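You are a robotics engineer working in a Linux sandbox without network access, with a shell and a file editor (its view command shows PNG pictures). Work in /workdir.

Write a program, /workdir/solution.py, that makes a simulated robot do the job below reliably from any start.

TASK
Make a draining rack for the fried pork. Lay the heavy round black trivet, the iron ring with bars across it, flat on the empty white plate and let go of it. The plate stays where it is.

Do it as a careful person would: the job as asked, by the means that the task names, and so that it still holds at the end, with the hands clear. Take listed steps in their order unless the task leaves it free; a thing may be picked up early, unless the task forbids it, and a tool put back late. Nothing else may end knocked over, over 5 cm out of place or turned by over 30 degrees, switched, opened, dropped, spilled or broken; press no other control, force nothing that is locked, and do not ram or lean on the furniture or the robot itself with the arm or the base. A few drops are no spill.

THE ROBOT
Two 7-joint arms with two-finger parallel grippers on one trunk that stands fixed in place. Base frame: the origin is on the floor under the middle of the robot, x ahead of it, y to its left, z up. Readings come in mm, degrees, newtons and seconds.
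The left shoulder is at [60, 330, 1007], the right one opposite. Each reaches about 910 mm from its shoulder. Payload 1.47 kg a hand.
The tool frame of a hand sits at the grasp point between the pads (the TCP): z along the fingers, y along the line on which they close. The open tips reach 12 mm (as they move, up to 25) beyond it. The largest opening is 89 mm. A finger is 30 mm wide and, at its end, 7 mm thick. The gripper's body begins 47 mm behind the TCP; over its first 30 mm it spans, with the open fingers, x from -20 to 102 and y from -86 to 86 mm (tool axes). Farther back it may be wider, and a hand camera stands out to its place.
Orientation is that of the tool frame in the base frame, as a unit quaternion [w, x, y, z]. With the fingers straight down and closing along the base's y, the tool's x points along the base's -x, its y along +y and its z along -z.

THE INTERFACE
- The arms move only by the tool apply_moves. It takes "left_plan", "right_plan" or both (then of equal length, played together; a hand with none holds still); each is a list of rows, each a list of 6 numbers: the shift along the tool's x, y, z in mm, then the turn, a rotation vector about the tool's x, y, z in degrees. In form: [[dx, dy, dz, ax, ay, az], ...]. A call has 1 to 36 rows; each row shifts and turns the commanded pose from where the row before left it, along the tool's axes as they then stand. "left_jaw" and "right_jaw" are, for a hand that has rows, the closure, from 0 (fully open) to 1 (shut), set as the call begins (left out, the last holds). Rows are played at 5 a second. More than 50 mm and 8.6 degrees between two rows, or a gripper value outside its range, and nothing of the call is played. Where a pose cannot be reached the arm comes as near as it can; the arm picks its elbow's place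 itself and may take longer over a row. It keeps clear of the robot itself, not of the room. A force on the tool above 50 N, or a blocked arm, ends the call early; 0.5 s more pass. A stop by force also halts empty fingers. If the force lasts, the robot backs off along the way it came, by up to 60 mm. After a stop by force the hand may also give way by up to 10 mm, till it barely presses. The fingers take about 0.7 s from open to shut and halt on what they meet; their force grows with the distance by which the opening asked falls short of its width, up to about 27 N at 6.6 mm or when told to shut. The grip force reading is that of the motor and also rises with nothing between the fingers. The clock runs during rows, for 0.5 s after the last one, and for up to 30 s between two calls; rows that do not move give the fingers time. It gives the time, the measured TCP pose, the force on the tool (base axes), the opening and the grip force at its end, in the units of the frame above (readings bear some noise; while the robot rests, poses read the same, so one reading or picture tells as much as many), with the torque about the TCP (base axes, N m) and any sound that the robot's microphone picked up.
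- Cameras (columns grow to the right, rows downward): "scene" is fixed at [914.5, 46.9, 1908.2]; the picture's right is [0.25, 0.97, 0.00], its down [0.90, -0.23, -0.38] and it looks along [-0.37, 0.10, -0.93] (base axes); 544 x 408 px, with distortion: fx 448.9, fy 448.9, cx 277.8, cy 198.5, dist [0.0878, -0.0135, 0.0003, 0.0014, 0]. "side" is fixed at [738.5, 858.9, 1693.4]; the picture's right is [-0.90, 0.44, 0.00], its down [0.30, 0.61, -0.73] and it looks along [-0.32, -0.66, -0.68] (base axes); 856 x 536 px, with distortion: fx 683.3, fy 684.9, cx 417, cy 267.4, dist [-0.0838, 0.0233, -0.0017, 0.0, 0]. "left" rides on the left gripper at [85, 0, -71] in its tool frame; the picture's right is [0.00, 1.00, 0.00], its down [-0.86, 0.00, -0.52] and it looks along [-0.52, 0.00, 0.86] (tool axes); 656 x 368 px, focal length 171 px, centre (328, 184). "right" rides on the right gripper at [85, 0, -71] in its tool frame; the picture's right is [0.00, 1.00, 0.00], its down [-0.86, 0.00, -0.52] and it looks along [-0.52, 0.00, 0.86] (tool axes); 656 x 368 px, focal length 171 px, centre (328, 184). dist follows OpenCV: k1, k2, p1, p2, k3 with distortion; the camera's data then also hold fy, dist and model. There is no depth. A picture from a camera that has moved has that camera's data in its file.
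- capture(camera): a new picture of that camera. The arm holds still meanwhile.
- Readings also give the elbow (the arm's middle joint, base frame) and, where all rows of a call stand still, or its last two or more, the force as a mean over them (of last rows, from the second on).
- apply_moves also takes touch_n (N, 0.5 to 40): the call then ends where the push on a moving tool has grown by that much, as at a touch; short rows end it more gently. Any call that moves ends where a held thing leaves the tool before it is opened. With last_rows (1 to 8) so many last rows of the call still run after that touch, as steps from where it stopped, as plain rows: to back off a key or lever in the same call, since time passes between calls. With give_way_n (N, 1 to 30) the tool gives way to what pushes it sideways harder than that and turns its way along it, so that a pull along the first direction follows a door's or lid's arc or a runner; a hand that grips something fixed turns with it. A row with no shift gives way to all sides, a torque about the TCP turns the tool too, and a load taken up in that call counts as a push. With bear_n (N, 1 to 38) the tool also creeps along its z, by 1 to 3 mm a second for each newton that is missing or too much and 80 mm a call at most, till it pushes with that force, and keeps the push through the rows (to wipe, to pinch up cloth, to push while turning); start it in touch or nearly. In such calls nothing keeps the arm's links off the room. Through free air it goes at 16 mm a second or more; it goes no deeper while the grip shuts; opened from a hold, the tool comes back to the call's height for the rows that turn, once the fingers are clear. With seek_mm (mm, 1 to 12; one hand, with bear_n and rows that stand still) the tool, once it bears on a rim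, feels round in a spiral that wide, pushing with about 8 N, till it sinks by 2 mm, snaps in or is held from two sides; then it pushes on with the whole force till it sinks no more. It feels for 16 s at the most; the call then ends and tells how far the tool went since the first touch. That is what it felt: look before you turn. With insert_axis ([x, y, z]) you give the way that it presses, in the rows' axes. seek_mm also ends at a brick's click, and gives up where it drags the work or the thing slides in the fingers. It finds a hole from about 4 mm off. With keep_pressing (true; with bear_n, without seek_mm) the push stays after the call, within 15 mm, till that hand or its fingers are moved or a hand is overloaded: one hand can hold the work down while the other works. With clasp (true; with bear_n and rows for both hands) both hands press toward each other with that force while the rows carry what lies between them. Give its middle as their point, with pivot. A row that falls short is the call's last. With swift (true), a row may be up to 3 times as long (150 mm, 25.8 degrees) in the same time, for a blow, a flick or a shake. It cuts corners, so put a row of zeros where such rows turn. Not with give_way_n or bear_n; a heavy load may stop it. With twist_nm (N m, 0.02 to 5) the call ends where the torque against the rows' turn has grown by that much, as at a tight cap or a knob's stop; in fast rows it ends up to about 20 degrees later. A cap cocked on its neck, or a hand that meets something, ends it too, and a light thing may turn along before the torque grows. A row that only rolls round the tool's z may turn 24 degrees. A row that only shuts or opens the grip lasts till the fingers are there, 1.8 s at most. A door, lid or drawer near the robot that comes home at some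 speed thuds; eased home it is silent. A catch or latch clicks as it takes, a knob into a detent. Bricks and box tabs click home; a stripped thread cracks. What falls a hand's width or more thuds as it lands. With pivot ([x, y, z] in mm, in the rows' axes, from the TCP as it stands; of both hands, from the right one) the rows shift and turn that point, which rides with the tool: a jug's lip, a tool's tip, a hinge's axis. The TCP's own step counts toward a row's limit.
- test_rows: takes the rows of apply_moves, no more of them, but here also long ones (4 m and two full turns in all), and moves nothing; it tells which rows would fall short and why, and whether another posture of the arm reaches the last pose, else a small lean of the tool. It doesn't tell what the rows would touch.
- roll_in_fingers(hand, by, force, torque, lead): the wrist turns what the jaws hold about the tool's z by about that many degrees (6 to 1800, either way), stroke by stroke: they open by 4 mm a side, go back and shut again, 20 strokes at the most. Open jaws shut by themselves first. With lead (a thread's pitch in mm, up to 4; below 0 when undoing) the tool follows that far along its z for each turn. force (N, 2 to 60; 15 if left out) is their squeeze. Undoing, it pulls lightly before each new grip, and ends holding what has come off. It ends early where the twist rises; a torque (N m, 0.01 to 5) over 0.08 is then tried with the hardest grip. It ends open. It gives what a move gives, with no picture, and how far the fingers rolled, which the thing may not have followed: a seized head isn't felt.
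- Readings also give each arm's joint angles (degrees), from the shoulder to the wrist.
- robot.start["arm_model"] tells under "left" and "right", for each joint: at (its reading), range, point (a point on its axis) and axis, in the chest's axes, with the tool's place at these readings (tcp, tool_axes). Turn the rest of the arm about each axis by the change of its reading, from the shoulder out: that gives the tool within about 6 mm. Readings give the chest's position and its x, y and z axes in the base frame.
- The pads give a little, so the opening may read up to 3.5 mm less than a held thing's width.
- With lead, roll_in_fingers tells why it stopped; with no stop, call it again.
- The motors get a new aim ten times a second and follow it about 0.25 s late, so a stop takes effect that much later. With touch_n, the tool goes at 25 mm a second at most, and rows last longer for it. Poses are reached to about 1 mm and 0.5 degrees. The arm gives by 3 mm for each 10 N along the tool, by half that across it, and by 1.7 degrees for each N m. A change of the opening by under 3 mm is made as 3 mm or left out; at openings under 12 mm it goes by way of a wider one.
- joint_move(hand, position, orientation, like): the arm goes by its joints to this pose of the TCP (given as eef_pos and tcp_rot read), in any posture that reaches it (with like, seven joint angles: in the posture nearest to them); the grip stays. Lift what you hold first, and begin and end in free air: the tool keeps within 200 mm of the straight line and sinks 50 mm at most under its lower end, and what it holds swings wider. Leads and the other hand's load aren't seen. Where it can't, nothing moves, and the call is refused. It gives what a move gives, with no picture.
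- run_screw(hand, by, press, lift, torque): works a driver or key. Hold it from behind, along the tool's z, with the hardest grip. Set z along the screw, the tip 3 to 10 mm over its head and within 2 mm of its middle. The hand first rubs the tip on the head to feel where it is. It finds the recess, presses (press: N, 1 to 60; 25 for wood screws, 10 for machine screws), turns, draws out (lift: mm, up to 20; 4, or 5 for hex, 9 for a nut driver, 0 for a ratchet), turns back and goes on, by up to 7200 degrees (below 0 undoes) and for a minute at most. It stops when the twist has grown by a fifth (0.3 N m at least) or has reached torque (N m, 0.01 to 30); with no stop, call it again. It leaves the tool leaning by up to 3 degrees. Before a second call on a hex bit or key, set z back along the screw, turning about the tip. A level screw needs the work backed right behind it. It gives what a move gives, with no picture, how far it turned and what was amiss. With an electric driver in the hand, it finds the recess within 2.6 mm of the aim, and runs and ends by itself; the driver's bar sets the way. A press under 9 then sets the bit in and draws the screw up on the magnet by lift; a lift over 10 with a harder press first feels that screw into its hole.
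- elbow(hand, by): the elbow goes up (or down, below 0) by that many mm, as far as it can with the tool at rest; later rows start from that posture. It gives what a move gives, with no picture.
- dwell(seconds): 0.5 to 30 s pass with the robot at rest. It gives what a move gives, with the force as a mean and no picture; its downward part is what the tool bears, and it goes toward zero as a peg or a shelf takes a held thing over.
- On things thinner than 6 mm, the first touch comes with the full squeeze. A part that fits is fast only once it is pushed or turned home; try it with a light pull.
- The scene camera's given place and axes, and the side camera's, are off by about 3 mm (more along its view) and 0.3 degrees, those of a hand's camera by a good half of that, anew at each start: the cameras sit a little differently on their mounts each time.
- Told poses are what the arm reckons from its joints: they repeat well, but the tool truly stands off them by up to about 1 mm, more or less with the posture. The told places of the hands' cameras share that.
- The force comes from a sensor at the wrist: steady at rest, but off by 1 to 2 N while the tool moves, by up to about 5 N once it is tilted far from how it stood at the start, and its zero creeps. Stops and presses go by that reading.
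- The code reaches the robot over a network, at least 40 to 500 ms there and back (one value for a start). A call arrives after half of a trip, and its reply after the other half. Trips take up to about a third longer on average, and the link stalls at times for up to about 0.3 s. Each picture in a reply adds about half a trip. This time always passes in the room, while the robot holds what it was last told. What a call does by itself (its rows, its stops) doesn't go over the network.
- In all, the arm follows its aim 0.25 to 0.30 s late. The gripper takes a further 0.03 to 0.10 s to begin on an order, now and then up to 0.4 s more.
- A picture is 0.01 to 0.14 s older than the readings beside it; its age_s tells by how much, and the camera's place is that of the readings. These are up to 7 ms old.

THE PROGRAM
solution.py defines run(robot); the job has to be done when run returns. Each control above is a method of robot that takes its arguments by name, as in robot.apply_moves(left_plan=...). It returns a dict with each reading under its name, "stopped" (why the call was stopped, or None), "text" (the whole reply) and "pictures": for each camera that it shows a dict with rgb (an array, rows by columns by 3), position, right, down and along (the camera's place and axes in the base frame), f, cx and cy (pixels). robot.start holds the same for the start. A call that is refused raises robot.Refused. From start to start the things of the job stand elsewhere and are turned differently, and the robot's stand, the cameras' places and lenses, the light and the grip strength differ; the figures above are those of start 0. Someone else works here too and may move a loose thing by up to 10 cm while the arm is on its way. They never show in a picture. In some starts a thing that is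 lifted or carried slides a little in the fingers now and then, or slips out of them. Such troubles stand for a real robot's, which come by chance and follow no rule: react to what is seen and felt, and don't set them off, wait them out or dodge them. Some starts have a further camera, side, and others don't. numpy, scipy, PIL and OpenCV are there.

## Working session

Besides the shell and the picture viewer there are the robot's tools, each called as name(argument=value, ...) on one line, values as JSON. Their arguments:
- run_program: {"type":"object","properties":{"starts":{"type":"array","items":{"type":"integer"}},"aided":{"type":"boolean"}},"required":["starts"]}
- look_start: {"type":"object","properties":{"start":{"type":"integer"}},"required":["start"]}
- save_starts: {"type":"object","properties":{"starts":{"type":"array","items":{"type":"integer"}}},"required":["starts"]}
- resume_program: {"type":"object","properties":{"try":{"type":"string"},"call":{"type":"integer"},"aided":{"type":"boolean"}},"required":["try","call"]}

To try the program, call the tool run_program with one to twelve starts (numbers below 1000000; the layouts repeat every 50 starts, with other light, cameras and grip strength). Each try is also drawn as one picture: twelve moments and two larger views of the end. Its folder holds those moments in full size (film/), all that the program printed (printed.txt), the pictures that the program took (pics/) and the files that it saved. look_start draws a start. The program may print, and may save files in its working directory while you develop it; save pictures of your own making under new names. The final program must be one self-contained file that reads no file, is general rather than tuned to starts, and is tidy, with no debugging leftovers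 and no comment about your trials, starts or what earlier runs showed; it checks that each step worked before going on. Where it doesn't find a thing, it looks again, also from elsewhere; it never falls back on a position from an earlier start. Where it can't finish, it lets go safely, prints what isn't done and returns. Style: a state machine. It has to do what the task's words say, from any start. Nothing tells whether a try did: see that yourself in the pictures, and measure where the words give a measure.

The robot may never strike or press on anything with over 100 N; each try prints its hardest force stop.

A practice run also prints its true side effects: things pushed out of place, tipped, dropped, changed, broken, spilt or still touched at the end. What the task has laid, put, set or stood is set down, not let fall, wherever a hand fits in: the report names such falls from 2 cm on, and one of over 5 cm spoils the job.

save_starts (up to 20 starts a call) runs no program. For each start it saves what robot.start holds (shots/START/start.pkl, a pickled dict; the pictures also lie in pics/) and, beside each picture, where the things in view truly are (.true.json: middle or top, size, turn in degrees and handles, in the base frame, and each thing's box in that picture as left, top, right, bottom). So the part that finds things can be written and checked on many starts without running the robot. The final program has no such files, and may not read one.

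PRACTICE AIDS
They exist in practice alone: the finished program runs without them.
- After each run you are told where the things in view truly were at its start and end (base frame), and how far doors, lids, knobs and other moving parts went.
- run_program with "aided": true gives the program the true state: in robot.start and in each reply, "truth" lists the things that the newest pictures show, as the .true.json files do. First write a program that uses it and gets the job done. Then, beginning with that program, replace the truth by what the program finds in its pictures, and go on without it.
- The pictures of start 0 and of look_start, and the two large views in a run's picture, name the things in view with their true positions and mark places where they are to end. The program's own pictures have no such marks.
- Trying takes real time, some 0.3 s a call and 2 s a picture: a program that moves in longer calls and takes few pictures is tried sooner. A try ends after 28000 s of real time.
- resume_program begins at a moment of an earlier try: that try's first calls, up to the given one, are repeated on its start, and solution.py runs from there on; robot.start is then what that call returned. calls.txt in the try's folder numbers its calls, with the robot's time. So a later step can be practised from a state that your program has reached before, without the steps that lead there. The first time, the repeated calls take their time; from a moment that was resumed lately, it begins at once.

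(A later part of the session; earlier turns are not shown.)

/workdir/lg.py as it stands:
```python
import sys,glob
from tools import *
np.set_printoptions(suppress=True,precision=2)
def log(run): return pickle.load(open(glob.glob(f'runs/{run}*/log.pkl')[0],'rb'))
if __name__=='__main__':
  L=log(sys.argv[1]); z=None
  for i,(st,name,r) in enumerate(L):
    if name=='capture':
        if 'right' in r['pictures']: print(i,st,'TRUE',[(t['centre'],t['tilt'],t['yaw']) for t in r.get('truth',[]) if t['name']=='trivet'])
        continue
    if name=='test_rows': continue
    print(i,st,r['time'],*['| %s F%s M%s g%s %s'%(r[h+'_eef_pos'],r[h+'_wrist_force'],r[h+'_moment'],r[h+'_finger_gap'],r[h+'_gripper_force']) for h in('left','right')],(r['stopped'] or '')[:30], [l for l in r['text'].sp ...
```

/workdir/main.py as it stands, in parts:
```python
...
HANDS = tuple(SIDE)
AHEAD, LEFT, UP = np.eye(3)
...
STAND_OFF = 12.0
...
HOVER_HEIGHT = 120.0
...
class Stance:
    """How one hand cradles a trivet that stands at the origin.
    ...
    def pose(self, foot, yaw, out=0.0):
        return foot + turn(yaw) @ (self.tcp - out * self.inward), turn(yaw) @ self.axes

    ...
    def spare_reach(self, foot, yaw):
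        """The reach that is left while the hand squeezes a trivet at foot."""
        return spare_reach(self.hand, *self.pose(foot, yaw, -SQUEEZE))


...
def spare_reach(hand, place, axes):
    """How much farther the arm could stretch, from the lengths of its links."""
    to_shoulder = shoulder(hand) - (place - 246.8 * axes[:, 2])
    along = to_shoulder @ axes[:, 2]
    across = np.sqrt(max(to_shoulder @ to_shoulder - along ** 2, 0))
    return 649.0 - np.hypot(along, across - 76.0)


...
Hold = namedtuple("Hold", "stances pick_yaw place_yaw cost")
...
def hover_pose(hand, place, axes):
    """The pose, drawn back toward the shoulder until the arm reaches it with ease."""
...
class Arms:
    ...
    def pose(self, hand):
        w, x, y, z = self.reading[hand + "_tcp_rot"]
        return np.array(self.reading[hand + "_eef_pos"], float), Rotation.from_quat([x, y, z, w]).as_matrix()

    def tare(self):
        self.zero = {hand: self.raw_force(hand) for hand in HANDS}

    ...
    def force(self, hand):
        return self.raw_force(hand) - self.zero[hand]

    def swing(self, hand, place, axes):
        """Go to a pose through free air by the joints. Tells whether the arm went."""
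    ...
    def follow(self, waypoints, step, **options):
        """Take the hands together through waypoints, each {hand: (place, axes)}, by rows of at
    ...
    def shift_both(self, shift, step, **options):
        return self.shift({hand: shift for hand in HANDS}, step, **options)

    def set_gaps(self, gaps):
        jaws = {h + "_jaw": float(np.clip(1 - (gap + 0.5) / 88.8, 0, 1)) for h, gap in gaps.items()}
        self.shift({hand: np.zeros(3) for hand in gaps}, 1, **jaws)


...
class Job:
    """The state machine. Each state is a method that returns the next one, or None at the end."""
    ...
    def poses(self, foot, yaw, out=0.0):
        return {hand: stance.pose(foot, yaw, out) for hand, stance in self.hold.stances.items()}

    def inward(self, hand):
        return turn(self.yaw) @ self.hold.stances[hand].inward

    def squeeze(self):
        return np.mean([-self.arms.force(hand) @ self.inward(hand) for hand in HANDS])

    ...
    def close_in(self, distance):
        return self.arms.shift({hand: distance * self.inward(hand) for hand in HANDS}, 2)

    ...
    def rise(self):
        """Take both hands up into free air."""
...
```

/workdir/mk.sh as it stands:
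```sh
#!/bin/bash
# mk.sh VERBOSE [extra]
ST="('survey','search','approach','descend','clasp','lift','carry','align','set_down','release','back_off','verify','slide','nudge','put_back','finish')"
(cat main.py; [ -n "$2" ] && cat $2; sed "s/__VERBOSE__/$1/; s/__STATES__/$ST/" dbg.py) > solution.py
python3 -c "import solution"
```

```bash
cd /workdir && sed -n '8,52p' runs/012_start16/printed.txt | cut -c1-230 | sed 's/side p.*//'; echo; sed -n '10,34p' runs/012_start27/printed.txt | cut -c1-230| sed 's/side p.*//'; python3 -c "
from lg import *
for st,n,r in log('012_start27'):
    if r.get('stopped') and 'held' in r['stopped']: print(r['stopped'])"
```

```text
   #10 apply  | z900.8 d[0.  0.6 6.9] F[0.9 0.1 0.4] g28.8/0 | z900.0 d[-0.2  0.9  6.1] F[-0.4 -0.5  1.3] g29.7/0 stopped in row 23 (right hand): the force on the tool change 
descend #7 t16 [602.1 134.9 850. ] [ 666.7 -229.8  850. ] 
   #11 apply  | z1004.5 d[-0.4 -0.6 -0.5] F[ 0.9 -0.1  0.1] g28.8/0 | z1004.4 d[ 0.5 -0.5 -0.6] F[ 0.2 -0.1 -0.2] g29.7/0  
back_off #10 t18 [602.1 134.9 850. ] [ 666.7 -229.8  850. ] 
      TRUE trivet[667.0, 92.0, 859.0] t0 z[850.0, 868.0] 
survey #11 t18 [666.3  93.2 850. ] [ 665.3 -232.3  850. ] 
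   #16 joint  | z1005.1 d[ 28.8 -51.5   0.1] F[ 0.9  0.4 -0.3] g28.8/0 | z1004.2 d[ 0.4 -0.4 -0.8] F[ 0.2 -0.2 -0.1] g29.7/0  
   #17 joint  | z1005.1 d[ 0.1 -0.2  0.2] F[ 0.9  0.3 -0.1] g28.8/0 | z1006.5 d[ 72.5 -48.    1.5] F[ 0.3 -0.1 -0.2] g29.7/0  
   #18 apply  | z1005.2 d[0.  0.  0.3] F[ 0.9  0.4 -0.1] g28.8/0 | z1006.2 d[0.2 0.  0.4] F[ 0.2 -0.1 -0.1] g29.7/0  
approach #15 t24 [666.3  93.2 850. ] [ 665.3 -232.3  850. ] [(35, 5), (35, 10)] 25 25
      TRUE trivet[667.0, 92.0, 859.0] t0 z[850.0, 868.0] 
   #21 apply  | z895.8 d[0.3 0.6 0.9] F[0.8 0.4 0.1] g28.8/0 | z895.3 d[ 0.2 -0.4 -0.5] F[0.3 0.  0. ] g29.7/0  
   #22 apply  | z883.3 d[ 0.1 -0.2 10.4] F[0.8 0.6 0.9] g28.8/0 | z895.3 d[ 0.2 -0.4 -0.5] F[ 0.2  0.  -0.1] g29.7/0 stopped in row 7 (left hand): the force on the tool changed  
   #23 apply  | z886.1 d[-0.1  0.2 -0.2] F[0.7 0.2 0. ] g28.8/0 | z895.3 d[ 0.2 -0.4 -0.5] F[ 0.1 -0.2 -0.1] g29.7/0  
   #24 apply  | z886.1 d[-0.1  0.2 -0.2] F[0.7 0.3 0. ] g28.8/0 | z884.2 d[ 0.2 -0.6 10.4] F[0.2 0.  0.8] g29.7/0 stopped in row 7 (right hand): the force on the tool changed 
   #25 apply  | z886.1 d[-0.1  0.2 -0.2] F[0.8 0.3 0. ] g28.8/0 | z886.6 d[-0.1 -0.1 -0.6] F[ 0.2  0.  -0.1] g29.7/0  
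descend #18 t37 [666.9  92.6 850. ] [ 665.3 -232.3  850. ] 
   #26 apply  | z884.1 d[-1.   4.1 -2.2] F[-2.9  5.8 -2.2] g30.0/3 | z886.5 d[ 2.7 -4.8 -0.7] F[ 2.4 -5.9 -1.2] g30.8/3  
      TRUE trivet[668.0, 92.0, 859.0] t0 z[850.0, 868.0] 
   #27 apply  | z883.7 d[-1.7  5.  -2.6] F[-3.3  6.9 -2.6] g27.7/4 | z885.5 d[ 3.4 -6.  -1.7] F[ 3.3 -6.7 -2.5] g27.2/3  
      TRUE trivet[668.0, 92.0, 859.0] t0 z[850.0, 868.0] 
   #28 apply  | z883.1 d[-1.4  6.3 -3.2] F[-4.2  8.2 -2.9] g24.4/5 | z884.8 d[ 3.6 -7.4 -2.4] F[ 3.9 -8.1 -2.6] g24.1/4  
      TRUE trivet[669.0, 92.0, 859.0] t0 z[850.0, 869.0] 
   #29 apply  | z884.6 d[-1.3  7.1 -1.7] F[-4.1  8.9 -0.7] g22.4/17 | z885.1 d[ 4.1 -8.7 -2.1] F[ 4.2 -9.3 -2.8] g21.3/5  
      TRUE trivet[669.0, 92.0, 861.0] t1 z[849.0, 872.0] 
   #30 apply  | z884.6 d[-1.6  7.4 -1.7] F[-6.5 10.3 -0.4] g22.4/17 | z888.1 d[ 5.  -9.7  0.9] F[  4.8 -10.    0.3] g18.5/18  
      TRUE trivet[669.0, 92.0, 863.0] t3 z[848.0, 877.0] 
   #31 apply  | z884.8 d[-1.   5.7 -1.5] F[-4.6  7.7 -1.2] g22.4/17 | z888.1 d[ 4.3 -7.8  0.9] F[ 4.7 -8.   0.8] g18.5/17  
      TRUE trivet[669.0, 92.0, 863.0] t3 z[848.0, 877.0] 
clasp #25 t48 [666.9  92.6 850. ] [ 665.3 -232.3  850. ] sq 9.2 load 1.1 -0.6
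   #32 apply  | z895.6 d[-1.4  5.9 -2.7] F[-4.7  8.3 -2.7] g22.1/17 | z897.1 d[ 4.1 -7.8 -2.1] F[ 4.9 -8.2 -3.1] g17.6/15  
      TRUE trivet[668.0, 93.0, 873.0] t5 z[856.0, 889.0] 
   #33 apply  | z916.6 d[-2.5  6.8 -5.7] F[-1.6  3.5 -2.8] g20.7/3 | z918.8 d[ 4.3 -8.4 -4.4] F[ 1.7 -3.2 -2.5] g17.1/2 stopped in row 9 (left hand): the held thing left the tool;  
      TRUE trivet[669.0, 92.0, 894.0] t8 z[871.0, 916.0] 
   #34 apply  | z917.0 d[0.2 0.9 0.4] F[-2.5  5.  -2.9] g21.3/3 | z919.4 d[ 0.6 -2.1  0.6] F[ 2.6 -4.9 -2.8] g17.6/3  
      TRUE trivet[669.0, 91.0, 894.0] t8 z[871.0, 917.0] 
   #35 apply  | z916.9 d[0.2 3.5 0.3] F[-3.6  7.4 -3.1] g21.6/4 | z919.0 d[ 2.  -4.9  0.2] F[ 3.5 -7.2 -2.6] g17.9/4  
      TRUE trivet[670.0, 91.0, 893.0] t8 z[870.0, 917.0] 
lift #31 t56 [666.9  92.6 886. ] [ 665.3 -232.3  850. ] sq 8.2 load 3.1 2.7
   #36 apply  | z917.1 d[0.8 3.7 0.5] F[-3.5  7.3 -3. ] g21.6/4 | z917.9 d[ 2.1 -5.  -0.9] F[ 3.4 -7.  -2.5] g17.9/4  
      TRUE trivet[670.0, -13.0, 893.0] t8 z[870.0, 916.0] 
   #37 apply  | z916.5 d[ 0.9  3.2 -0.1] F[-4.6  8.8 -3.1] g18.8/10 | z916.6 d[ 3.  -6.5 -2.2] F[ 4.6 -8.6  0.3] g17.9/15  
      TRUE trivet[670.0, -119.0, 892.0] t5 z[875.0, 910.0] 
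carry #35 t62 [ 665.9 -116.3  886. ] [ 665.3 -232.3  850. ] sq 9.9 load 3.0 -0.1
   #38 apply  | z905.0 d[1.  3.2 0.4] F[-5.4  9.2 -2.8] g18.8/10 | z904.6 d[ 2.7 -7.  -2.2] F[ 5.5 -9.   0.2] g17.6/15  

   #12 apply  | z881.8 d[ 0.  -0.3 -0.2] F[-2.3 -1.8  1.2] g18.3/0 | z899.0 d[-0.7 -0.1 -0.2] F[ 0.1 -0.3 -0.7] g41.7/0  
   #13 apply  | z881.8 d[ 0.  -0.3 -0.2] F[-2.  -1.7  1.2] g18.3/0 | z886.4 d[-0.5  0.2  9.2] F[ 0.  -0.5  0.1] g41.7/0 stopped in row 7 (right hand): the force on the tool changed 
   #14 apply  | z881.8 d[ 0.1 -0.3 -0.2] F[-2.2 -1.9  1.4] g18.3/0 | z889.4 d[-0.2  0.1  0. ] F[ 0.3 -0.4 -1.1] g41.7/0  
descend #7 t23 [704.  173.1 850. ] [ 770.6 -321.8  850. ] 
   #15 apply  | z880.3 d[-0.9  3.3 -1.7] F[-1.8  3.6 -2.7] g19.5/2 | z888.1 d[ 2.5 -4.  -1.3] F[ 1.4 -4.6 -0.3] g42.9/2  
      TRUE trivet[703.0, 173.0, 859.0] t0 z[850.0, 868.0] 
   #16 apply  | z880.4 d[-1.4  3.6 -1.6] F[-1.7  4.  -2.3] g16.8/2 | z887.4 d[ 3.  -4.5 -2. ] F[ 1.5 -4.5 -0.6] g39.9/3  
      TRUE trivet[703.0, 174.0, 860.0] t1 z[849.0, 871.0] 
   #17 apply  | z880.8 d[-0.6  4.  -1.2] F[-2.1  4.9  0.2] g15.3/21 | z887.0 d[ 2.7 -4.9 -2.4] F[ 1.8 -4.9 -0.8] g37.2/3  
      TRUE trivet[703.0, 175.0, 861.0] t2 z[849.0, 873.0] 
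   #18 apply  | z880.9 d[-0.6  4.4 -1.1] F[-2.3  5.1  0.1] g15.3/21 | z886.6 d[ 3.3 -6.  -2.8] F[ 1.7 -5.9  0.3] g33.9/4  
      TRUE trivet[703.0, 175.0, 861.0] t2 z[849.0, 873.0] 
   #19 apply  | z880.3 d[-0.9  5.  -1.7] F[-0.4  0.9 -0.1] g15.3/20 | z886.9 d[ 3.6 -7.5 -2.5] F[ 0.2 -1.3  0.1] g31.2/4 stopped in row 3 (right hand): the held thing left the tool; 
      TRUE trivet[703.0, 175.0, 861.0] t1 z[849.0, 873.0] 
   #20 apply  | z880.3 d[-0.3  2.   0. ] F[-1.9  3.1  0.2] g15.3/22 | z886.9 d[ 1.  -2.2  0. ] F[ 0.8 -4.   0.2] g31.2/4  
      TRUE trivet[703.0, 175.0, 861.0] t2 z[849.0, 873.0] 
   #21 apply  | z880.3 d[-0.5  4.4  0. ] F[-3.   6.2 -0. ] g15.3/21 | z887.0 d[ 2.5 -4.8  0.1] F[ 1.9 -5.8  0.3] g31.2/3  
      TRUE trivet[704.0, 175.0, 861.0] t2 z[849.0, 873.0] 
clasp #14 t37 [704.  173.1 850. ] [ 770.6 -321.8  850. ] sq 6.2 load -0.0 -0.2
   #22 apply  | z892.4 d[-0.   4.4  0.1] F[-3.2  5.9 -1.6] g14.4/21 | z894.5 d[ 1.9 -5.5 -4.4] F[ 2.6 -5.9 -3.6] g31.5/4  
      TRUE trivet[704.0, 175.0, 870.0] t3 z[854.0, 886.0] 
   #23 apply  | z892.4 d[-0.3  6.5  0.1] F[-4.2  8.1 -1.2] g14.4/21 | z894.5 d[ 2.9 -7.6 -4.4] F[ 3.7 -8.2 -4.1] g31.5/5  
      TRUE trivet[704.0, 175.0, 870.0] t3 z[854.0, 886.0] 
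   #24 apply  | z915.8 d[ 0.2  6.6 -0.5] F[-3.6  8.  -1.3] g14.4/21 | z917.7 d[ 3.6 -7.5 -5.2] F[ 3.4 -7.8 -4. ] g32.1/5  
      TRUE trivet[705.0, 175.0, 893.0] t3 z[877.0, 910.0] 
stopped in row 3 (right hand): the held thing left the tool; the commanded pose is now the measured one
stopped in row 11 (right hand): the held thing left the tool; the commanded pose is now the measured one
```

```bash
cd /workdir && python3 lg.py 011_start30 | sed -n '12,30p' | cut -c1-220; echo; python3 lg.py 011_start27 | sed -n '12,30p' | cut -c1-220;  echo; python3 lg.py 011_start39 | sed -n '12,40p' | cut -c1-220
```

```text
16 clasp TRUE [([696.0, 388.0, 859.0], 0, 102.0)]
17 clasp 27.4 | [722.0, 472.6, 887.5] F[-1.6, 0.1, 0.3] M[0.0, -0.22, 0.1] g41.7 0.0 | [653.4, 281.9, 881.3] F[0.5, 0.9, 0.5] M[-0.15, 0.07, 0.01] g18.4 0.1  []
18 clasp 30.1 | [717.0, 461.4, 887.1] F[0.0, 3.1, -1.5] M[0.07, -0.2, 0.13] g42.3 1.9 | [658.4, 293.5, 879.7] F[-0.7, -2.0, -1.6] M[-0.2, 0.09, 0.03] g19.2 1.1  []
19 clasp 31.7 | [716.1, 459.6, 886.6] F[0.4, 3.8, -2.4] M[0.08, -0.19, 0.14] g42.3 2.5 | [659.6, 296.3, 879.2] F[-1.4, -3.0, -1.7] M[-0.23, 0.09, 0.03] g19.2 2.2  []
20 clasp 33.7 | [715.1, 455.0, 886.2] F[-0.5, 2.8, -2.6] M[0.05, -0.22, 0.15] g42.3 1.8 | [661.0, 299.8, 882.9] F[0.5, -1.3, 0.4] M[-0.17, 0.05, 0.05] g28.4 0.6  []
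21 clasp 35.8 | [713.6, 453.8, 885.3] F[0.3, 4.6, -3.9] M[0.11, -0.27, 0.19] g42.8 3.2 | [662.5, 303.1, 883.7] F[-2.0, -3.7, 1.4] M[0.25, 0.02, 0.1] g21.9 16.3  []
22 clasp 37.4 | [713.7, 455.4, 885.7] F[3.2, 9.2, -4.8] M[0.19, -0.31, 0.22] g43.5 4.9 | [663.3, 305.2, 883.8] F[-4.6, -8.2, 2.2] M[0.29, 0.02, 0.23] g21.9 15.9  []
23 lift 39.3 | [713.6, 455.4, 896.5] F[3.9, 9.9, -6.3] M[0.16, -0.28, 0.22] g43.5 6.1 | [663.5, 305.3, 894.9] F[-4.8, -8.5, 1.6] M[0.2, -0.02, 0.31] g21.9 15.6  []
24 set_down 41.4 | [712.9, 455.5, 886.1] F[3.9, 9.4, -5.1] M[0.25, -0.26, 0.2] g43.5 6.1 | [663.3, 305.1, 884.0] F[-5.1, -8.9, 2.7] M[0.28, 0.03, 0.25] g21.9 15.5  []
25 set_down 42.8 | [713.2, 455.5, 885.4] F[2.3, 9.4, -3.4] M[0.22, -0.31, 0.23] g43.5 5.2 | [663.4, 305.1, 883.8] F[-4.6, -8.1, 2.6] M[0.24, 0.04, 0.15] g21.9 15.2  []
26 set_down 44.1 | [713.3, 455.5, 885.3] F[1.8, 9.0, -2.4] M[0.27, -0.26, 0.22] g43.5 5.1 | [663.4, 305.1, 883.9] F[-4.3, -7.8, 2.6] M[0.22, 0.04, 0.13] g21.9 16.0  []
27 set_down 45.5 | [713.6, 455.4, 885.2] F[0.7, 8.8, 0.3] M[0.26, -0.25, 0.21] g43.2 4.6 | [663.5, 305.1, 884.1] F[-3.7, -7.0, 2.5] M[0.2, 0.04, 0.06] g21.9 15.2  []
28 release 47.4 | [715.7, 454.0, 884.5] F[-1.5, -0.4, 2.3] M[-0.01, -0.23, 0.12] g41.7 0.0 | [660.5, 301.4, 882.7] F[1.4, 2.8, 2.1] M[0.36, 0.03, 0.0] g21.9 14.9  []
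29 release 51.2 | [721.7, 471.3, 893.5] F[-1.9, -0.1, 0.0] M[0.01, -0.27, 0.12] g41.7 0.1 | [654.2, 282.6, 892.3] F[0.5, 0.6, -1.3] M[-0.22, 0.09, 0.03] g18.9 1.5 stopped in row 13 (right hand) []
30 release 53.7 | [673.0, 460.7, 1005.4] F[-1.7, 0.0, 0.4] M[0.04, -0.24, 0.12] g41.7 0.1 | [654.2, 282.7, 1005.1] F[0.8, 1.1, 0.5] M[-0.16, 0.1, 0.04] g18.4 0.0  []
32 verify TRUE [([682.0, 368.0, 859.0], 0, 102.0)]

16 clasp TRUE [([704.0, 172.0, 859.0], 0, 154.0)]
17 clasp 25.2 | [665.3, 279.1, 882.1] F[-2.4, -2.0, 1.4] M[0.28, -0.13, 0.36] g18.3 0.3 | [731.1, 86.0, 888.7] F[0.0, -0.5, -0.8] M[0.12, -0.05, 0.02] g41.7 0.0  []
18 clasp 27.8 | [669.5, 266.9, 881.4] F[-3.3, 0.4, -0.5] M[0.35, -0.1, 0.32] g19.2 1.6 | [727.9, 97.7, 888.2] F[1.0, -3.5, -0.3] M[0.02, -0.03, 0.01] g42.3 1.0  []
19 clasp 29.2 | [670.4, 265.1, 881.5] F[-3.9, 2.0, -1.3] M[0.36, -0.1, 0.29] g19.5 2.1 | [727.7, 98.0, 887.9] F[2.3, -4.7, -1.2] M[-0.01, -0.09, -0.01] g42.9 2.6  []
20 clasp 30.7 | [671.7, 262.6, 881.2] F[-3.6, 2.5, -1.3] M[0.32, -0.06, 0.36] g19.5 2.6 | [727.4, 100.1, 887.2] F[1.8, -5.7, -1.7] M[0.03, -0.06, 0.0] g43.2 2.7  []
21 clasp 32.1 | [673.0, 260.6, 881.3] F[-4.0, 3.5, 1.2] M[0.28, -0.07, 0.38] g20.1 3.1 | [725.9, 102.5, 886.9] F[2.0, -5.8, -2.0] M[-0.03, -0.06, -0.03] g43.2 2.4  []
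22 clasp 33.5 | [674.3, 260.3, 881.5] F[-4.6, 4.9, 1.3] M[0.28, -0.06, 0.37] g20.4 4.3 | [725.9, 103.0, 886.7] F[3.2, -7.6, -2.1] M[-0.07, -0.11, -0.04] g43.5 4.0  []
23 lift 35.4 | [673.6, 259.1, 893.5] F[-5.0, 5.0, -0.7] M[0.24, -0.13, 0.3] g20.7 4.6 | [725.7, 103.8, 895.9] F[2.6, -7.1, -4.5] M[-0.03, -0.12, -0.07] g43.5 4.3  []
24 lift 36.6 | [674.6, 258.9, 893.5] F[-5.6, 6.2, -0.5] M[0.24, -0.14, 0.26] g21.3 4.3 | [725.8, 104.3, 895.9] F[3.6, -8.0, -4.5] M[-0.12, -0.07, -0.06] g44.1 4.6  []
25 lift 39.0 | [674.5, 258.4, 917.5] F[-5.5, 5.9, -0.6] M[0.21, -0.14, 0.29] g21.3 5.8 | [725.2, 104.4, 919.7] F[2.9, -8.0, -4.6] M[-0.08, -0.14, -0.09] g44.1 4.8  []
26 carry 41.9 | [690.4, 151.2, 919.3] F[-6.4, 6.3, 2.2] M[-0.14, -0.23, 0.13] g20.4 20.1 | [739.1, -2.7, 918.1] F[4.1, -8.3, -7.2] M[-0.07, -0.09, -0.06] g44.1 4.9  []
27 set_down 43.9 | [690.4, 151.9, 906.9] F[-6.5, 6.1, 2.5] M[-0.14, -0.25, 0.14] g20.4 20.2 | [739.3, -2.2, 906.0] F[4.5, -8.5, -6.9] M[-0.08, -0.03, -0.02] g44.4 5.4  []
28 set_down 45.1 | [690.2, 151.8, 906.5] F[-6.5, 6.1, 1.9] M[-0.09, -0.25, 0.12] g20.4 19.8 | [738.9, -2.2, 905.0] F[4.2, -8.6, -0.5] M[-0.05, -0.07, -0.04] g44.1 4.9  []
29 release 47.2 | [687.6, 153.2, 905.3] F[-1.6, -1.1, -1.2] M[0.21, -0.08, 0.31] g19.2 1.2 | [738.1, 0.3, 911.3] F[0.1, -0.4, -0.8] M[0.11, -0.03, 0.02] g41.7 0.1 stopped in row 5 (right hand): []
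30 release 50.5 | [682.1, 170.5, 915.0] F[-2.4, -1.1, -0.8] M[0.31, -0.13, 0.34] g19.2 1.5 | [745.1, -16.6, 921.7] F[0.3, -0.2, -1.1] M[0.11, -0.02, 0.03] g41.7 0.0  []
31 release 52.5 | [681.1, 169.9, 1004.8] F[-2.4, -1.7, 1.1] M[0.22, -0.14, 0.34] g18.3 0.0 | [745.1, -17.2, 1005.8] F[0.1, -0.3, -0.6] M[0.08, -0.03, 0.02] g41.7 0.0  []
33 verify TRUE [([716.0, 70.0, 859.0], 0, 155.0)]

16 clasp TRUE [([714.0, 275.0, 859.0], 0, -42.0)]
17 clasp 26.7 | [733.9, 388.1, 881.1] F[0.2, -0.4, 0.1] M[0.06, 0.03, -0.02] g18.4 0.1 | [693.9, 182.2, 889.3] F[-1.5, 0.2, -0.5] M[0.0, -0.2, -0.12] g34.7 0.1  []
18 clasp 29.4 | [731.0, 376.6, 880.3] F[0.7, 2.2, -1.5] M[0.13, 0.02, -0.04] g19.3 1.7 | [697.3, 193.8, 888.8] F[-2.1, -2.8, -0.4] M[-0.09, -0.19, -0.13] g35.3 1.6  []
19 clasp 30.8 | [730.9, 376.3, 880.0] F[1.0, 4.8, -2.3] M[0.14, 0.01, -0.01] g19.6 2.5 | [698.3, 195.2, 887.7] F[-2.2, -5.1, -0.8] M[-0.15, -0.18, -0.16] g36.0 2.4  []
20 clasp 32.3 | [730.4, 375.7, 880.3] F[1.6, 8.1, -2.5] M[0.19, -0.03, 0.05] g20.0 3.5 | [699.4, 196.3, 886.5] F[-3.8, -8.3, -1.5] M[-0.23, -0.14, -0.17] g36.7 4.9  []
21 lift 34.2 | [730.9, 375.8, 892.0] F[1.6, 7.5, -2.6] M[0.24, -0.02, 0.06] g20.0 3.7 | [700.0, 196.3, 895.9] F[-3.0, -7.7, -3.3] M[-0.19, -0.17, -0.21] g36.7 4.6  []
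22 lift 36.7 | [730.2, 375.6, 916.2] F[1.9, 7.9, -2.7] M[0.23, 0.0, 0.03] g20.0 2.9 | [699.4, 196.4, 920.4] F[-3.4, -8.0, -3.3] M[-0.2, -0.21, -0.2] g36.7 4.2  []
23 carry 39.6 | [733.2, 269.9, 915.3] F[1.1, 6.7, -2.7] M[0.22, 0.01, 0.05] g20.0 3.6 | [715.4, 88.2, 922.4] F[-2.4, -6.7, -3.1] M[-0.19, -0.17, -0.2] g36.4 4.7  []
24 carry 40.9 | [733.2, 269.7, 915.4] F[1.1, 8.3, -2.9] M[0.22, 0.0, 0.05] g20.0 3.4 | [715.8, 88.6, 921.1] F[-2.6, -8.2, -2.9] M[-0.24, -0.18, -0.21] g36.7 4.8  []
25 carry 43.7 | [735.4, 163.0, 915.4] F[0.3, 8.1, -2.7] M[0.24, 0.04, 0.0] g20.0 3.8 | [731.8, -19.3, 922.3] F[-1.6, -8.1, -3.0] M[-0.21, -0.19, -0.22] g36.7 4.0  []
26 carry 46.6 | [738.0, 55.0, 915.4] F[0.2, 7.4, -3.0] M[0.22, 0.07, 0.04] g20.0 3.2 | [746.4, -126.9, 922.9] F[-1.3, -7.5, -3.1] M[-0.21, -0.21, -0.23] g36.7 4.3  []
27 carry 49.5 | [741.1, -52.6, 914.0] F[-0.5, 7.8, -2.9] M[0.23, 0.06, 0.08] g20.0 4.3 | [761.2, -233.6, 923.5] F[-0.7, -8.0, -2.8] M[-0.19, -0.2, -0.22] g36.7 3.9  []
28 carry 52.4 | [743.5, -161.0, 912.9] F[-1.3, 9.1, -3.1] M[0.23, 0.09, 0.06] g20.3 4.4 | [775.9, -339.5, 923.5] F[0.2, -9.0, -2.7] M[-0.24, -0.21, -0.23] g36.7 4.9  []
29 carry 54.3 | [744.6, -209.8, 911.7] F[-1.7, 9.5, -3.5] M[0.26, 0.09, 0.09] g20.3 4.7 | [782.4, -387.1, 923.7] F[0.8, -9.8, -2.5] M[-0.25, -0.21, -0.23] g37.3 5.5  []
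31 align TRUE [([767.0, -306.0, 894.0], 3, -20.0)]
32 align 56.0 | [747.4, -210.2, 912.7] F[-1.8, 9.7, -3.0] M[0.3, 0.11, 0.1] g20.3 3.9 | [785.3, -387.2, 924.0] F[0.8, -10.1, -2.5] M[-0.23, -0.2, -0.22] g37.3 5.6  []
33 set_down 58.1 | [747.5, -210.1, 900.2] F[-1.7, 9.5, -3.4] M[0.25, 0.1, 0.06] g20.3 4.0 | [785.7, -387.1, 911.8] F[1.0, -9.9, -2.6] M[-0.2, -0.2, -0.21] g37.3 5.2  []
34 set_down 59.4 | [747.5, -210.3, 899.0] F[-1.8, 9.4, -3.2] M[0.26, 0.08, 0.1] g20.3 4.2 | [785.5, -387.2, 910.1] F[0.9, -10.0, -2.5] M[-0.21, -0.19, -0.2] g37.3 5.1  []
35 set_down 60.6 | [747.6, -210.3, 898.9] F[-2.0, 9.4, -1.9] M[0.26, 0.09, 0.1] g20.0 3.7 | [785.3, -387.2, 908.4] F[1.0, -10.1, -2.6] M[-0.22, -0.19, -0.2] g37.3 4.6  []
36 set_down 61.9 | [747.7, -210.4, 898.8] F[-2.1, 9.4, -1.1] M[0.26, 0.1, 0.09] g20.0 3.4 | [785.1, -387.5, 907.4] F[1.0, -10.2, -2.5] M[-0.24, -0.19, -0.2] g37.3 4.9  []
37 set_down 63.2 | [747.9, -210.6, 898.6] F[-2.5, 9.6, -0.5] M[0.27, 0.05, 0.1] g20.0 2.9 | [785.8, -387.8, 905.8] F[0.5, -10.2, -2.3] M[-0.23, -0.2, -0.22] g37.3 5.0  []
38 set_down 64.5 | [748.0, -210.4, 898.7] F[-1.8, 8.2, 0.6] M[0.23, 0.05, 0.08] g19.6 2.6 | [785.7, -387.9, 905.3] F[1.1, -10.8, -1.2] M[-0.25, -0.17, -0.2] g37.3 6.0  []
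39 set_down 65.8 | [748.0, -210.3, 898.7] F[-2.0, 8.3, 0.5] M[0.22, 0.03, 0.09] g19.6 1.9 | [785.6, -387.7, 904.9] F[0.6, -10.6, 0.0] M[-0.26, -0.17, -0.22] g37.3 5.1  []
40 release 67.6 | [743.6, -208.3, 898.2] F[-0.2, 0.1, -0.4] M[0.06, 0.03, 0.04] g18.7 0.1 | [787.7, -386.6, 904.5] F[-0.2, -2.8, -0.5] M[-0.02, -0.16, -0.16] g35.3 1.4  []
41 release 70.9 | [738.7, -190.6, 907.9] F[0.4, -0.4, -0.2] M[0.02, 0.04, 0.0] g18.4 0.1 | [792.8, -401.2, 914.9] F[-1.3, -0.1, -0.4] M[0.02, -0.17, -0.13] g34.7 0.1  []
42 release 73.2 | [738.8, -190.6, 1004.3] F[0.6, -0.3, -0.3] M[0.01, 0.05, -0.03] g18.4 0.2 | [747.8, -396.3, 1005.5] F[-1.3, -0.3, -0.3] M[0.05, -0.17, -0.12] g34.7 0.0  []
44 verify TRUE [([769.0, -303.0, 875.0], 2, -18.0)]
```

```bash
cd /workdir && cat > x2.py <<'EOF'

def _exp(self):
    A=self.arms
    def tr():
        r=self.robot.r.capture(camera='right'); return [t for t in r['truth'] if t['name']=='trivet'][0]
    T=[t for t in self.robot.start['truth'] if t['name']=='trivet'][0]
    Stance.CAP_GAP=12
    st={h:Stance(h,35,0) for h in HANDS}; self.hold=Hold(st,0,0,0)
    c=np.array([*T['centre'][:2],850.])
    yaws=[y for y in np.arange(-40,41,3.) if min(s.spare_reach(c+UP*20,y) for s in st.values())>8]
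    print(yaws)
    P=self.poses(c+UP*HOVER_HEIGHT,yaws[0],STAND_OFF)
    for h in HANDS: A.swing(h,*hover_pose(h,*P[h]))
    A.set_gaps({h:s.gap for h,s in st.items()})
    for y in yaws:
        self.yaw=y
        T=tr(); c=np.array([*T['centre'][:2],850.])
        A.follow([self.poses(c+UP*z,y,10) for z in ((30,1) if y==yaws[0] else (1,))],10)
        A.tare()
        self.close_in(10+6); s1=self.squeeze(); self.close_in(3)
        gapw=(A.pose('right')[0]-A.pose('left')[0])@self.inward('left')
        A.shift_both(UP*28,4)
        F=A.force('left')-A.force('right'); T1=tr()
        A.shift_both(LEFT*-50,12);A.shift_both(LEFT*50,12);A.shift_both(LEFT*-50,12);A.shift_both(LEFT*50,12)
        T2=tr()
        print('yaw',y,'rel %.0f'%((y-T['yaw'])%90),'s1 %.1f sq %.1f'%(s1,self.squeeze()),'w %.1f'%gapw,'Fdir %.1f'%(np.degrees(np.arctan2(-F[0],F[1]))-y),'tilt',T1['tilt'],T2['tilt'],'z',T1['centre'][2],T2['centre'][2],'dyaw',T2['yaw']-T['yaw'])
        A.shift_both(UP*-28,4); self.close_in(-20)
    self.rise()
Job.survey=_exp
EOF
./mk.sh 0 x2.py
```

```text
(no output)
```

run_program(starts=[18,14], aided=true)

```text
start 18: the program ran to its end; ended at 437 s after 225 calls; force stops 0; side effects: none; picture: runs/013_start18/film.png
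truly, at the start (base frame, mm): trivet middle [646.0, 145.0, 859.0], turned 11.0 degrees; side plate middle [695.0, -172.0, 860.0], turned 144.0 degrees
truly, at the end (base frame, mm): trivet middle [646.0, 154.0, 859.0], turned 9.0 degrees; side plate middle [695.0, -172.0, 860.0], turned 144.0 degrees; dial middle [800.0, 250.0, 898.0], turned to 0.0 degrees (shut 0.0, open 355.0); kitchen timer middle [800.0, 250.0, 867.0], turned -90.0 degrees; thin knotweed offcut middle [993.0, 319.0, 873.0], turned 81.0 degrees; knotweed stub middle [1010.0, 277.0, 872.0], turned 98.0 degrees; knotweed piece middle [1007.0, 314.0, 876.0], turned 74.0 degrees; knotweed piece middle [1033.0, 305.0, 876.0], turned 62.0 degrees; knotweed piece middle [1024.0, 351.0, 875.0], turned 139.0 degrees
truly, parts that move: dial turns from 0 (shut) to 355 (open) degrees: 0 at the start, 0 to 0 on the way, 0 at the end; induction plate heat dial turns from 210 (shut) to 0 (open) degrees: 210 at the start, 210 to 210 on the way, 210 at the end; right pan cupboard door turns from 0 (shut) to 108 (open) degrees: 0 at the start, 0 to 0 on the way, 0 at the end
[np.float64(-31.0), np.float64(-28.0), np.float64(-25.0), np.float64(-22.0), np.float64(-19.0), np.float64(-16.0), np.float64(-13.0), np.float64(-10.0), np.float64(-7.0), np.float64(-4.0), np.float64(-1.0), np.float64(2.0), np.float64(5.0), np.float64(8.0), np.float64(11.0), np.float64(14.0), np.float64(17.0)]
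yaw -31.0 rel 48 s1 6.3 sq 8.3 w 158.8 Fdir 7.7 tilt 1 1 z 887.0 887.0 dyaw 2.0
yaw -28.0 rel 51 s1 7.0 sq 9.2 w 159.1 Fdir 5.4 tilt 0 3 z 887.0 888.0 dyaw 2.0
yaw -25.0 rel 53 s1 7.3 sq 9.9 w 159.6 Fdir 2.1 tilt 1 5 z 887.0 888.0 dyaw 1.0
yaw -22.0 rel 56 s1 7.6 sq 10.0 w 160.2 Fdir -0.8 tilt 0 3 z 886.0 887.0 dyaw 1.0
yaw -19.0 rel 60 s1 7.9 sq 10.2 w 158.9 Fdir -4.3 tilt 0 1 z 887.0 887.0 dyaw 0.0
yaw -16.0 rel 64 s1 6.8 sq 9.3 w 158.6 Fdir -1.8 tilt 1 1 z 887.0 887.0 dyaw 1.0
yaw -13.0 rel 67 s1 7.1 sq 8.5 w 158.2 Fdir 7.3 tilt 1 1 z 887.0 887.0 dyaw 2.0
yaw -10.0 rel 69 s1 7.6 sq 9.7 w 159.1 Fdir 3.6 tilt 0 1 z 887.0 887.0 dyaw 1.0
yaw -7.0 rel 72 s1 8.4 sq 10.6 w 159.0 Fdir 1.4 tilt 0 1 z 887.0 888.0 dyaw 1.0
yaw -4.0 rel 75 s1 8.3 sq 10.3 w 158.2 Fdir -1.8 tilt 0 1 z 887.0 888.0 dyaw 0.0
yaw -1.0 rel 79 s1 8.4 sq 9.8 w 157.9 Fdir -7.3 tilt 1 1 z 887.0 888.0 dyaw 0.0
yaw 2.0 rel 83 s1 7.9 sq 9.8 w 157.2 Fdir 7.4 tilt 1 1 z 887.0 887.0 dyaw 1.0
yaw 5.0 rel 85 s1 8.7 sq 10.4 w 157.0 Fdir 5.6 tilt 0 1 z 887.0 888.0 dyaw 1.0
yaw 8.0 rel 88 s1 8.6 sq 10.9 w 157.6 Fdir 2.4 tilt 0 1 z 887.0 888.0 dyaw 1.0
yaw 11.0 rel 1 s1 8.4 sq 10.5 w 158.0 Fdir -0.0 tilt 1 1 z 887.0 887.0 dyaw 1.0
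yaw 14.0 rel 4 s1 9.1 sq 8.6 w 157.4 Fdir -3.7 tilt 3 4 z 890.0 891.0 dyaw -1.0
yaw 17.0 rel 8 s1 9.8 sq 11.3 w 155.6 Fdir -2.4 tilt 1 1 z 886.0 887.0 dyaw 0.0
survey #0 t436 None None

start 14: the program ran to its end; ended at 499 s after 290 calls; force stops 0; side effects: none; picture: runs/013_start14/film.png
truly, at the start (base frame, mm): trivet middle [604.0, 192.0, 859.0], turned -149.0 degrees; side plate middle [690.0, -228.0, 860.0], turned -71.0 degrees
truly, at the end (base frame, mm): trivet middle [732.0, 181.0, 859.0], turned -61.0 degrees; side plate middle [690.0, -228.0, 860.0], turned -71.0 degrees; dial middle [781.0, 312.0, 898.0], turned to 0.5 degrees (shut 0.0, open 355.0); kitchen timer middle [781.0, 312.0, 867.0], turned -94.0 degrees; thin knotweed offcut middle [943.0, 369.0, 873.0], turned 81.0 degrees; knotweed stub middle [960.0, 327.0, 872.0], turned 98.0 degrees; knotweed piece middle [956.0, 365.0, 876.0], turned 74.0 degrees; knotweed piece middle [983.0, 355.0, 876.0], turned 62.0 degrees; knotweed piece middle [974.0, 401.0, 875.0], turned 139.0 degrees; second length of the stout knotweed shoot middle [1019.0, 300.0, 878.0], turned 82.0 degrees; knotweed piece middle [1005.0, 383.0, 874.0], turned 98.0 degrees; butt end of the stout knotweed shoot middle [1019.0, 226.0, 878.0], turned 96.0 degrees; cutting board middle [1005.0, 394.0, 859.0], turned -96.0 degrees; third length of the stout knotweed shoot middle [1026.0, 353.0, 878.0], turned 85.0 degrees; second length of the slender knotweed shoot middle [1040.0, 304.0, 877.0], turned 86.0 degrees; butt end of the slender knotweed shoot middle [1039.0, 227.0, 878.0], turned 95.0 degrees
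truly, parts that move: dial turns from 0 (shut) to 355 (open) degrees: 0 at the start, 0 to 2.2 on the way, 0.5 at the end; induction plate heat dial turns from 210 (shut) to 0 (open) degrees: 210 at the start, 210 to 210 on the way, 210 at the end
po
   #205 apply  | z875.4 d[-21.2  30.5 -13.3] F[-0.6  2.7  3.7] g43.9/1 | z879.4 d[-36.  -16.   -9.3] F[ 2.  -5.6  3.9] g43.5/1  SHORT of reach, approached as far as the arm can: row 7 (row 7: the arm is stretched; short by 4.0 mm and 0.0 degrees)
left joints allow a turn about the tool's z of: [220.0, -190.0]
right joints allow a turn about the tool's z of: [170.0, -190.0]
chest po
   #210 apply  | z903.0 d[-24.1  29.3 -13.7] F[ 0.7  0.4 -0.9] g42.5/0 | z901.5 d[-43.5  -4.4 -15.2] F[-0.7 -0.1 -3.5] g42.2/0  SHORT as far as the arm can: row 5 (row 5: joint 4 at its end (1 is at the shoulder); short by 8.0 mm and 0.0 degrees)
left joints allow a turn about the tool's z of: [220.0, -190.0]
right joints allow a turn about the tool's z of: [160.0, -180.0]
chest po
   #211 apply  | z901.4 d[-21.5  28.8 -15.3] F[ 0.8 -1.1 -3.9] g42.5/0 | z903.5 d[-40.8 -15.1 -13.2] F[-1.4 -0.7 -1.6] g42.2/0  SHORT of reach, approached as far as the arm can: row 5 (row 5: the arm is stretched; short by 11.0 mm and 0.0 degrees)
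left joints allow a turn about the tool's z of: [220.0, -190.0]
right joints allow a turn about the tool's z of: [160.0, -190.0]
chest p
yaw 20.0 rel 9 s1 4.3 sq -0.6 w 184.9 Fdir -135.4 tilt 0 0 z 859.0 859.0 dyaw 11.0
   #214 apply  | z873.8 d[-21.4  29.6 -14.9] F[-0.8  0.8  0.8] g43.9/0 | z877.8 d[-53.6  -9.6 -10.9] F[-1.2  3.1  2.9] g40.8/0  SHORT of reach, approached as far as the arm can: row 2 (row 2: the arm is stretched; short by 8.0 mm and 1.0 degrees)
left joints allow a turn about the tool's z of: [220.0, -190.0]
right joints allow a turn about the tool's z of: [170.0, -190.0]
chest po
   #220 apply  | z902.5 d[-25.4  29.4 -14.2] F[ 2.5 -0.5 -3. ] g42.8/0 | z901.3 d[-56.3  -5.6 -15.4] F[ 0.5 -3.  -6.3] g43.2/0  SHORT as far as the arm can: row 5 (row 5: joint 4 at its end (1 is at the shoulder); short by 9.0 mm and 0.0 degrees)
left joints allow a turn about the tool's z of: [230.0, -180.0]
right joints allow a turn about the tool's z of: [160.0, -180.0]
chest po
   #221 apply  | z900.2 d[-23.1  18.3 -16.5] F[ 2. -2. -5.] g42.5/0 | z902.6 d[-51.5 -21.  -14.1] F[ 0.3 -3.7 -5.3] g43.2/0  SHORT of reach, approached as far as the arm can: row 4 (row 4: the arm is stretched; short by 6.0 mm and 0.0 degrees)
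left joints allow a turn about the tool's z of: [220.0, -190.0]
right joints allow a turn about the tool's z of: [170.0, -190.0]
chest po
yaw 23.0 rel 89 s1 3.6 sq 0.5 w 177.7 Fdir -60.0 tilt 0 0 z 859.0 859.0 dyaw 8.0
survey #0 t499 None None
```

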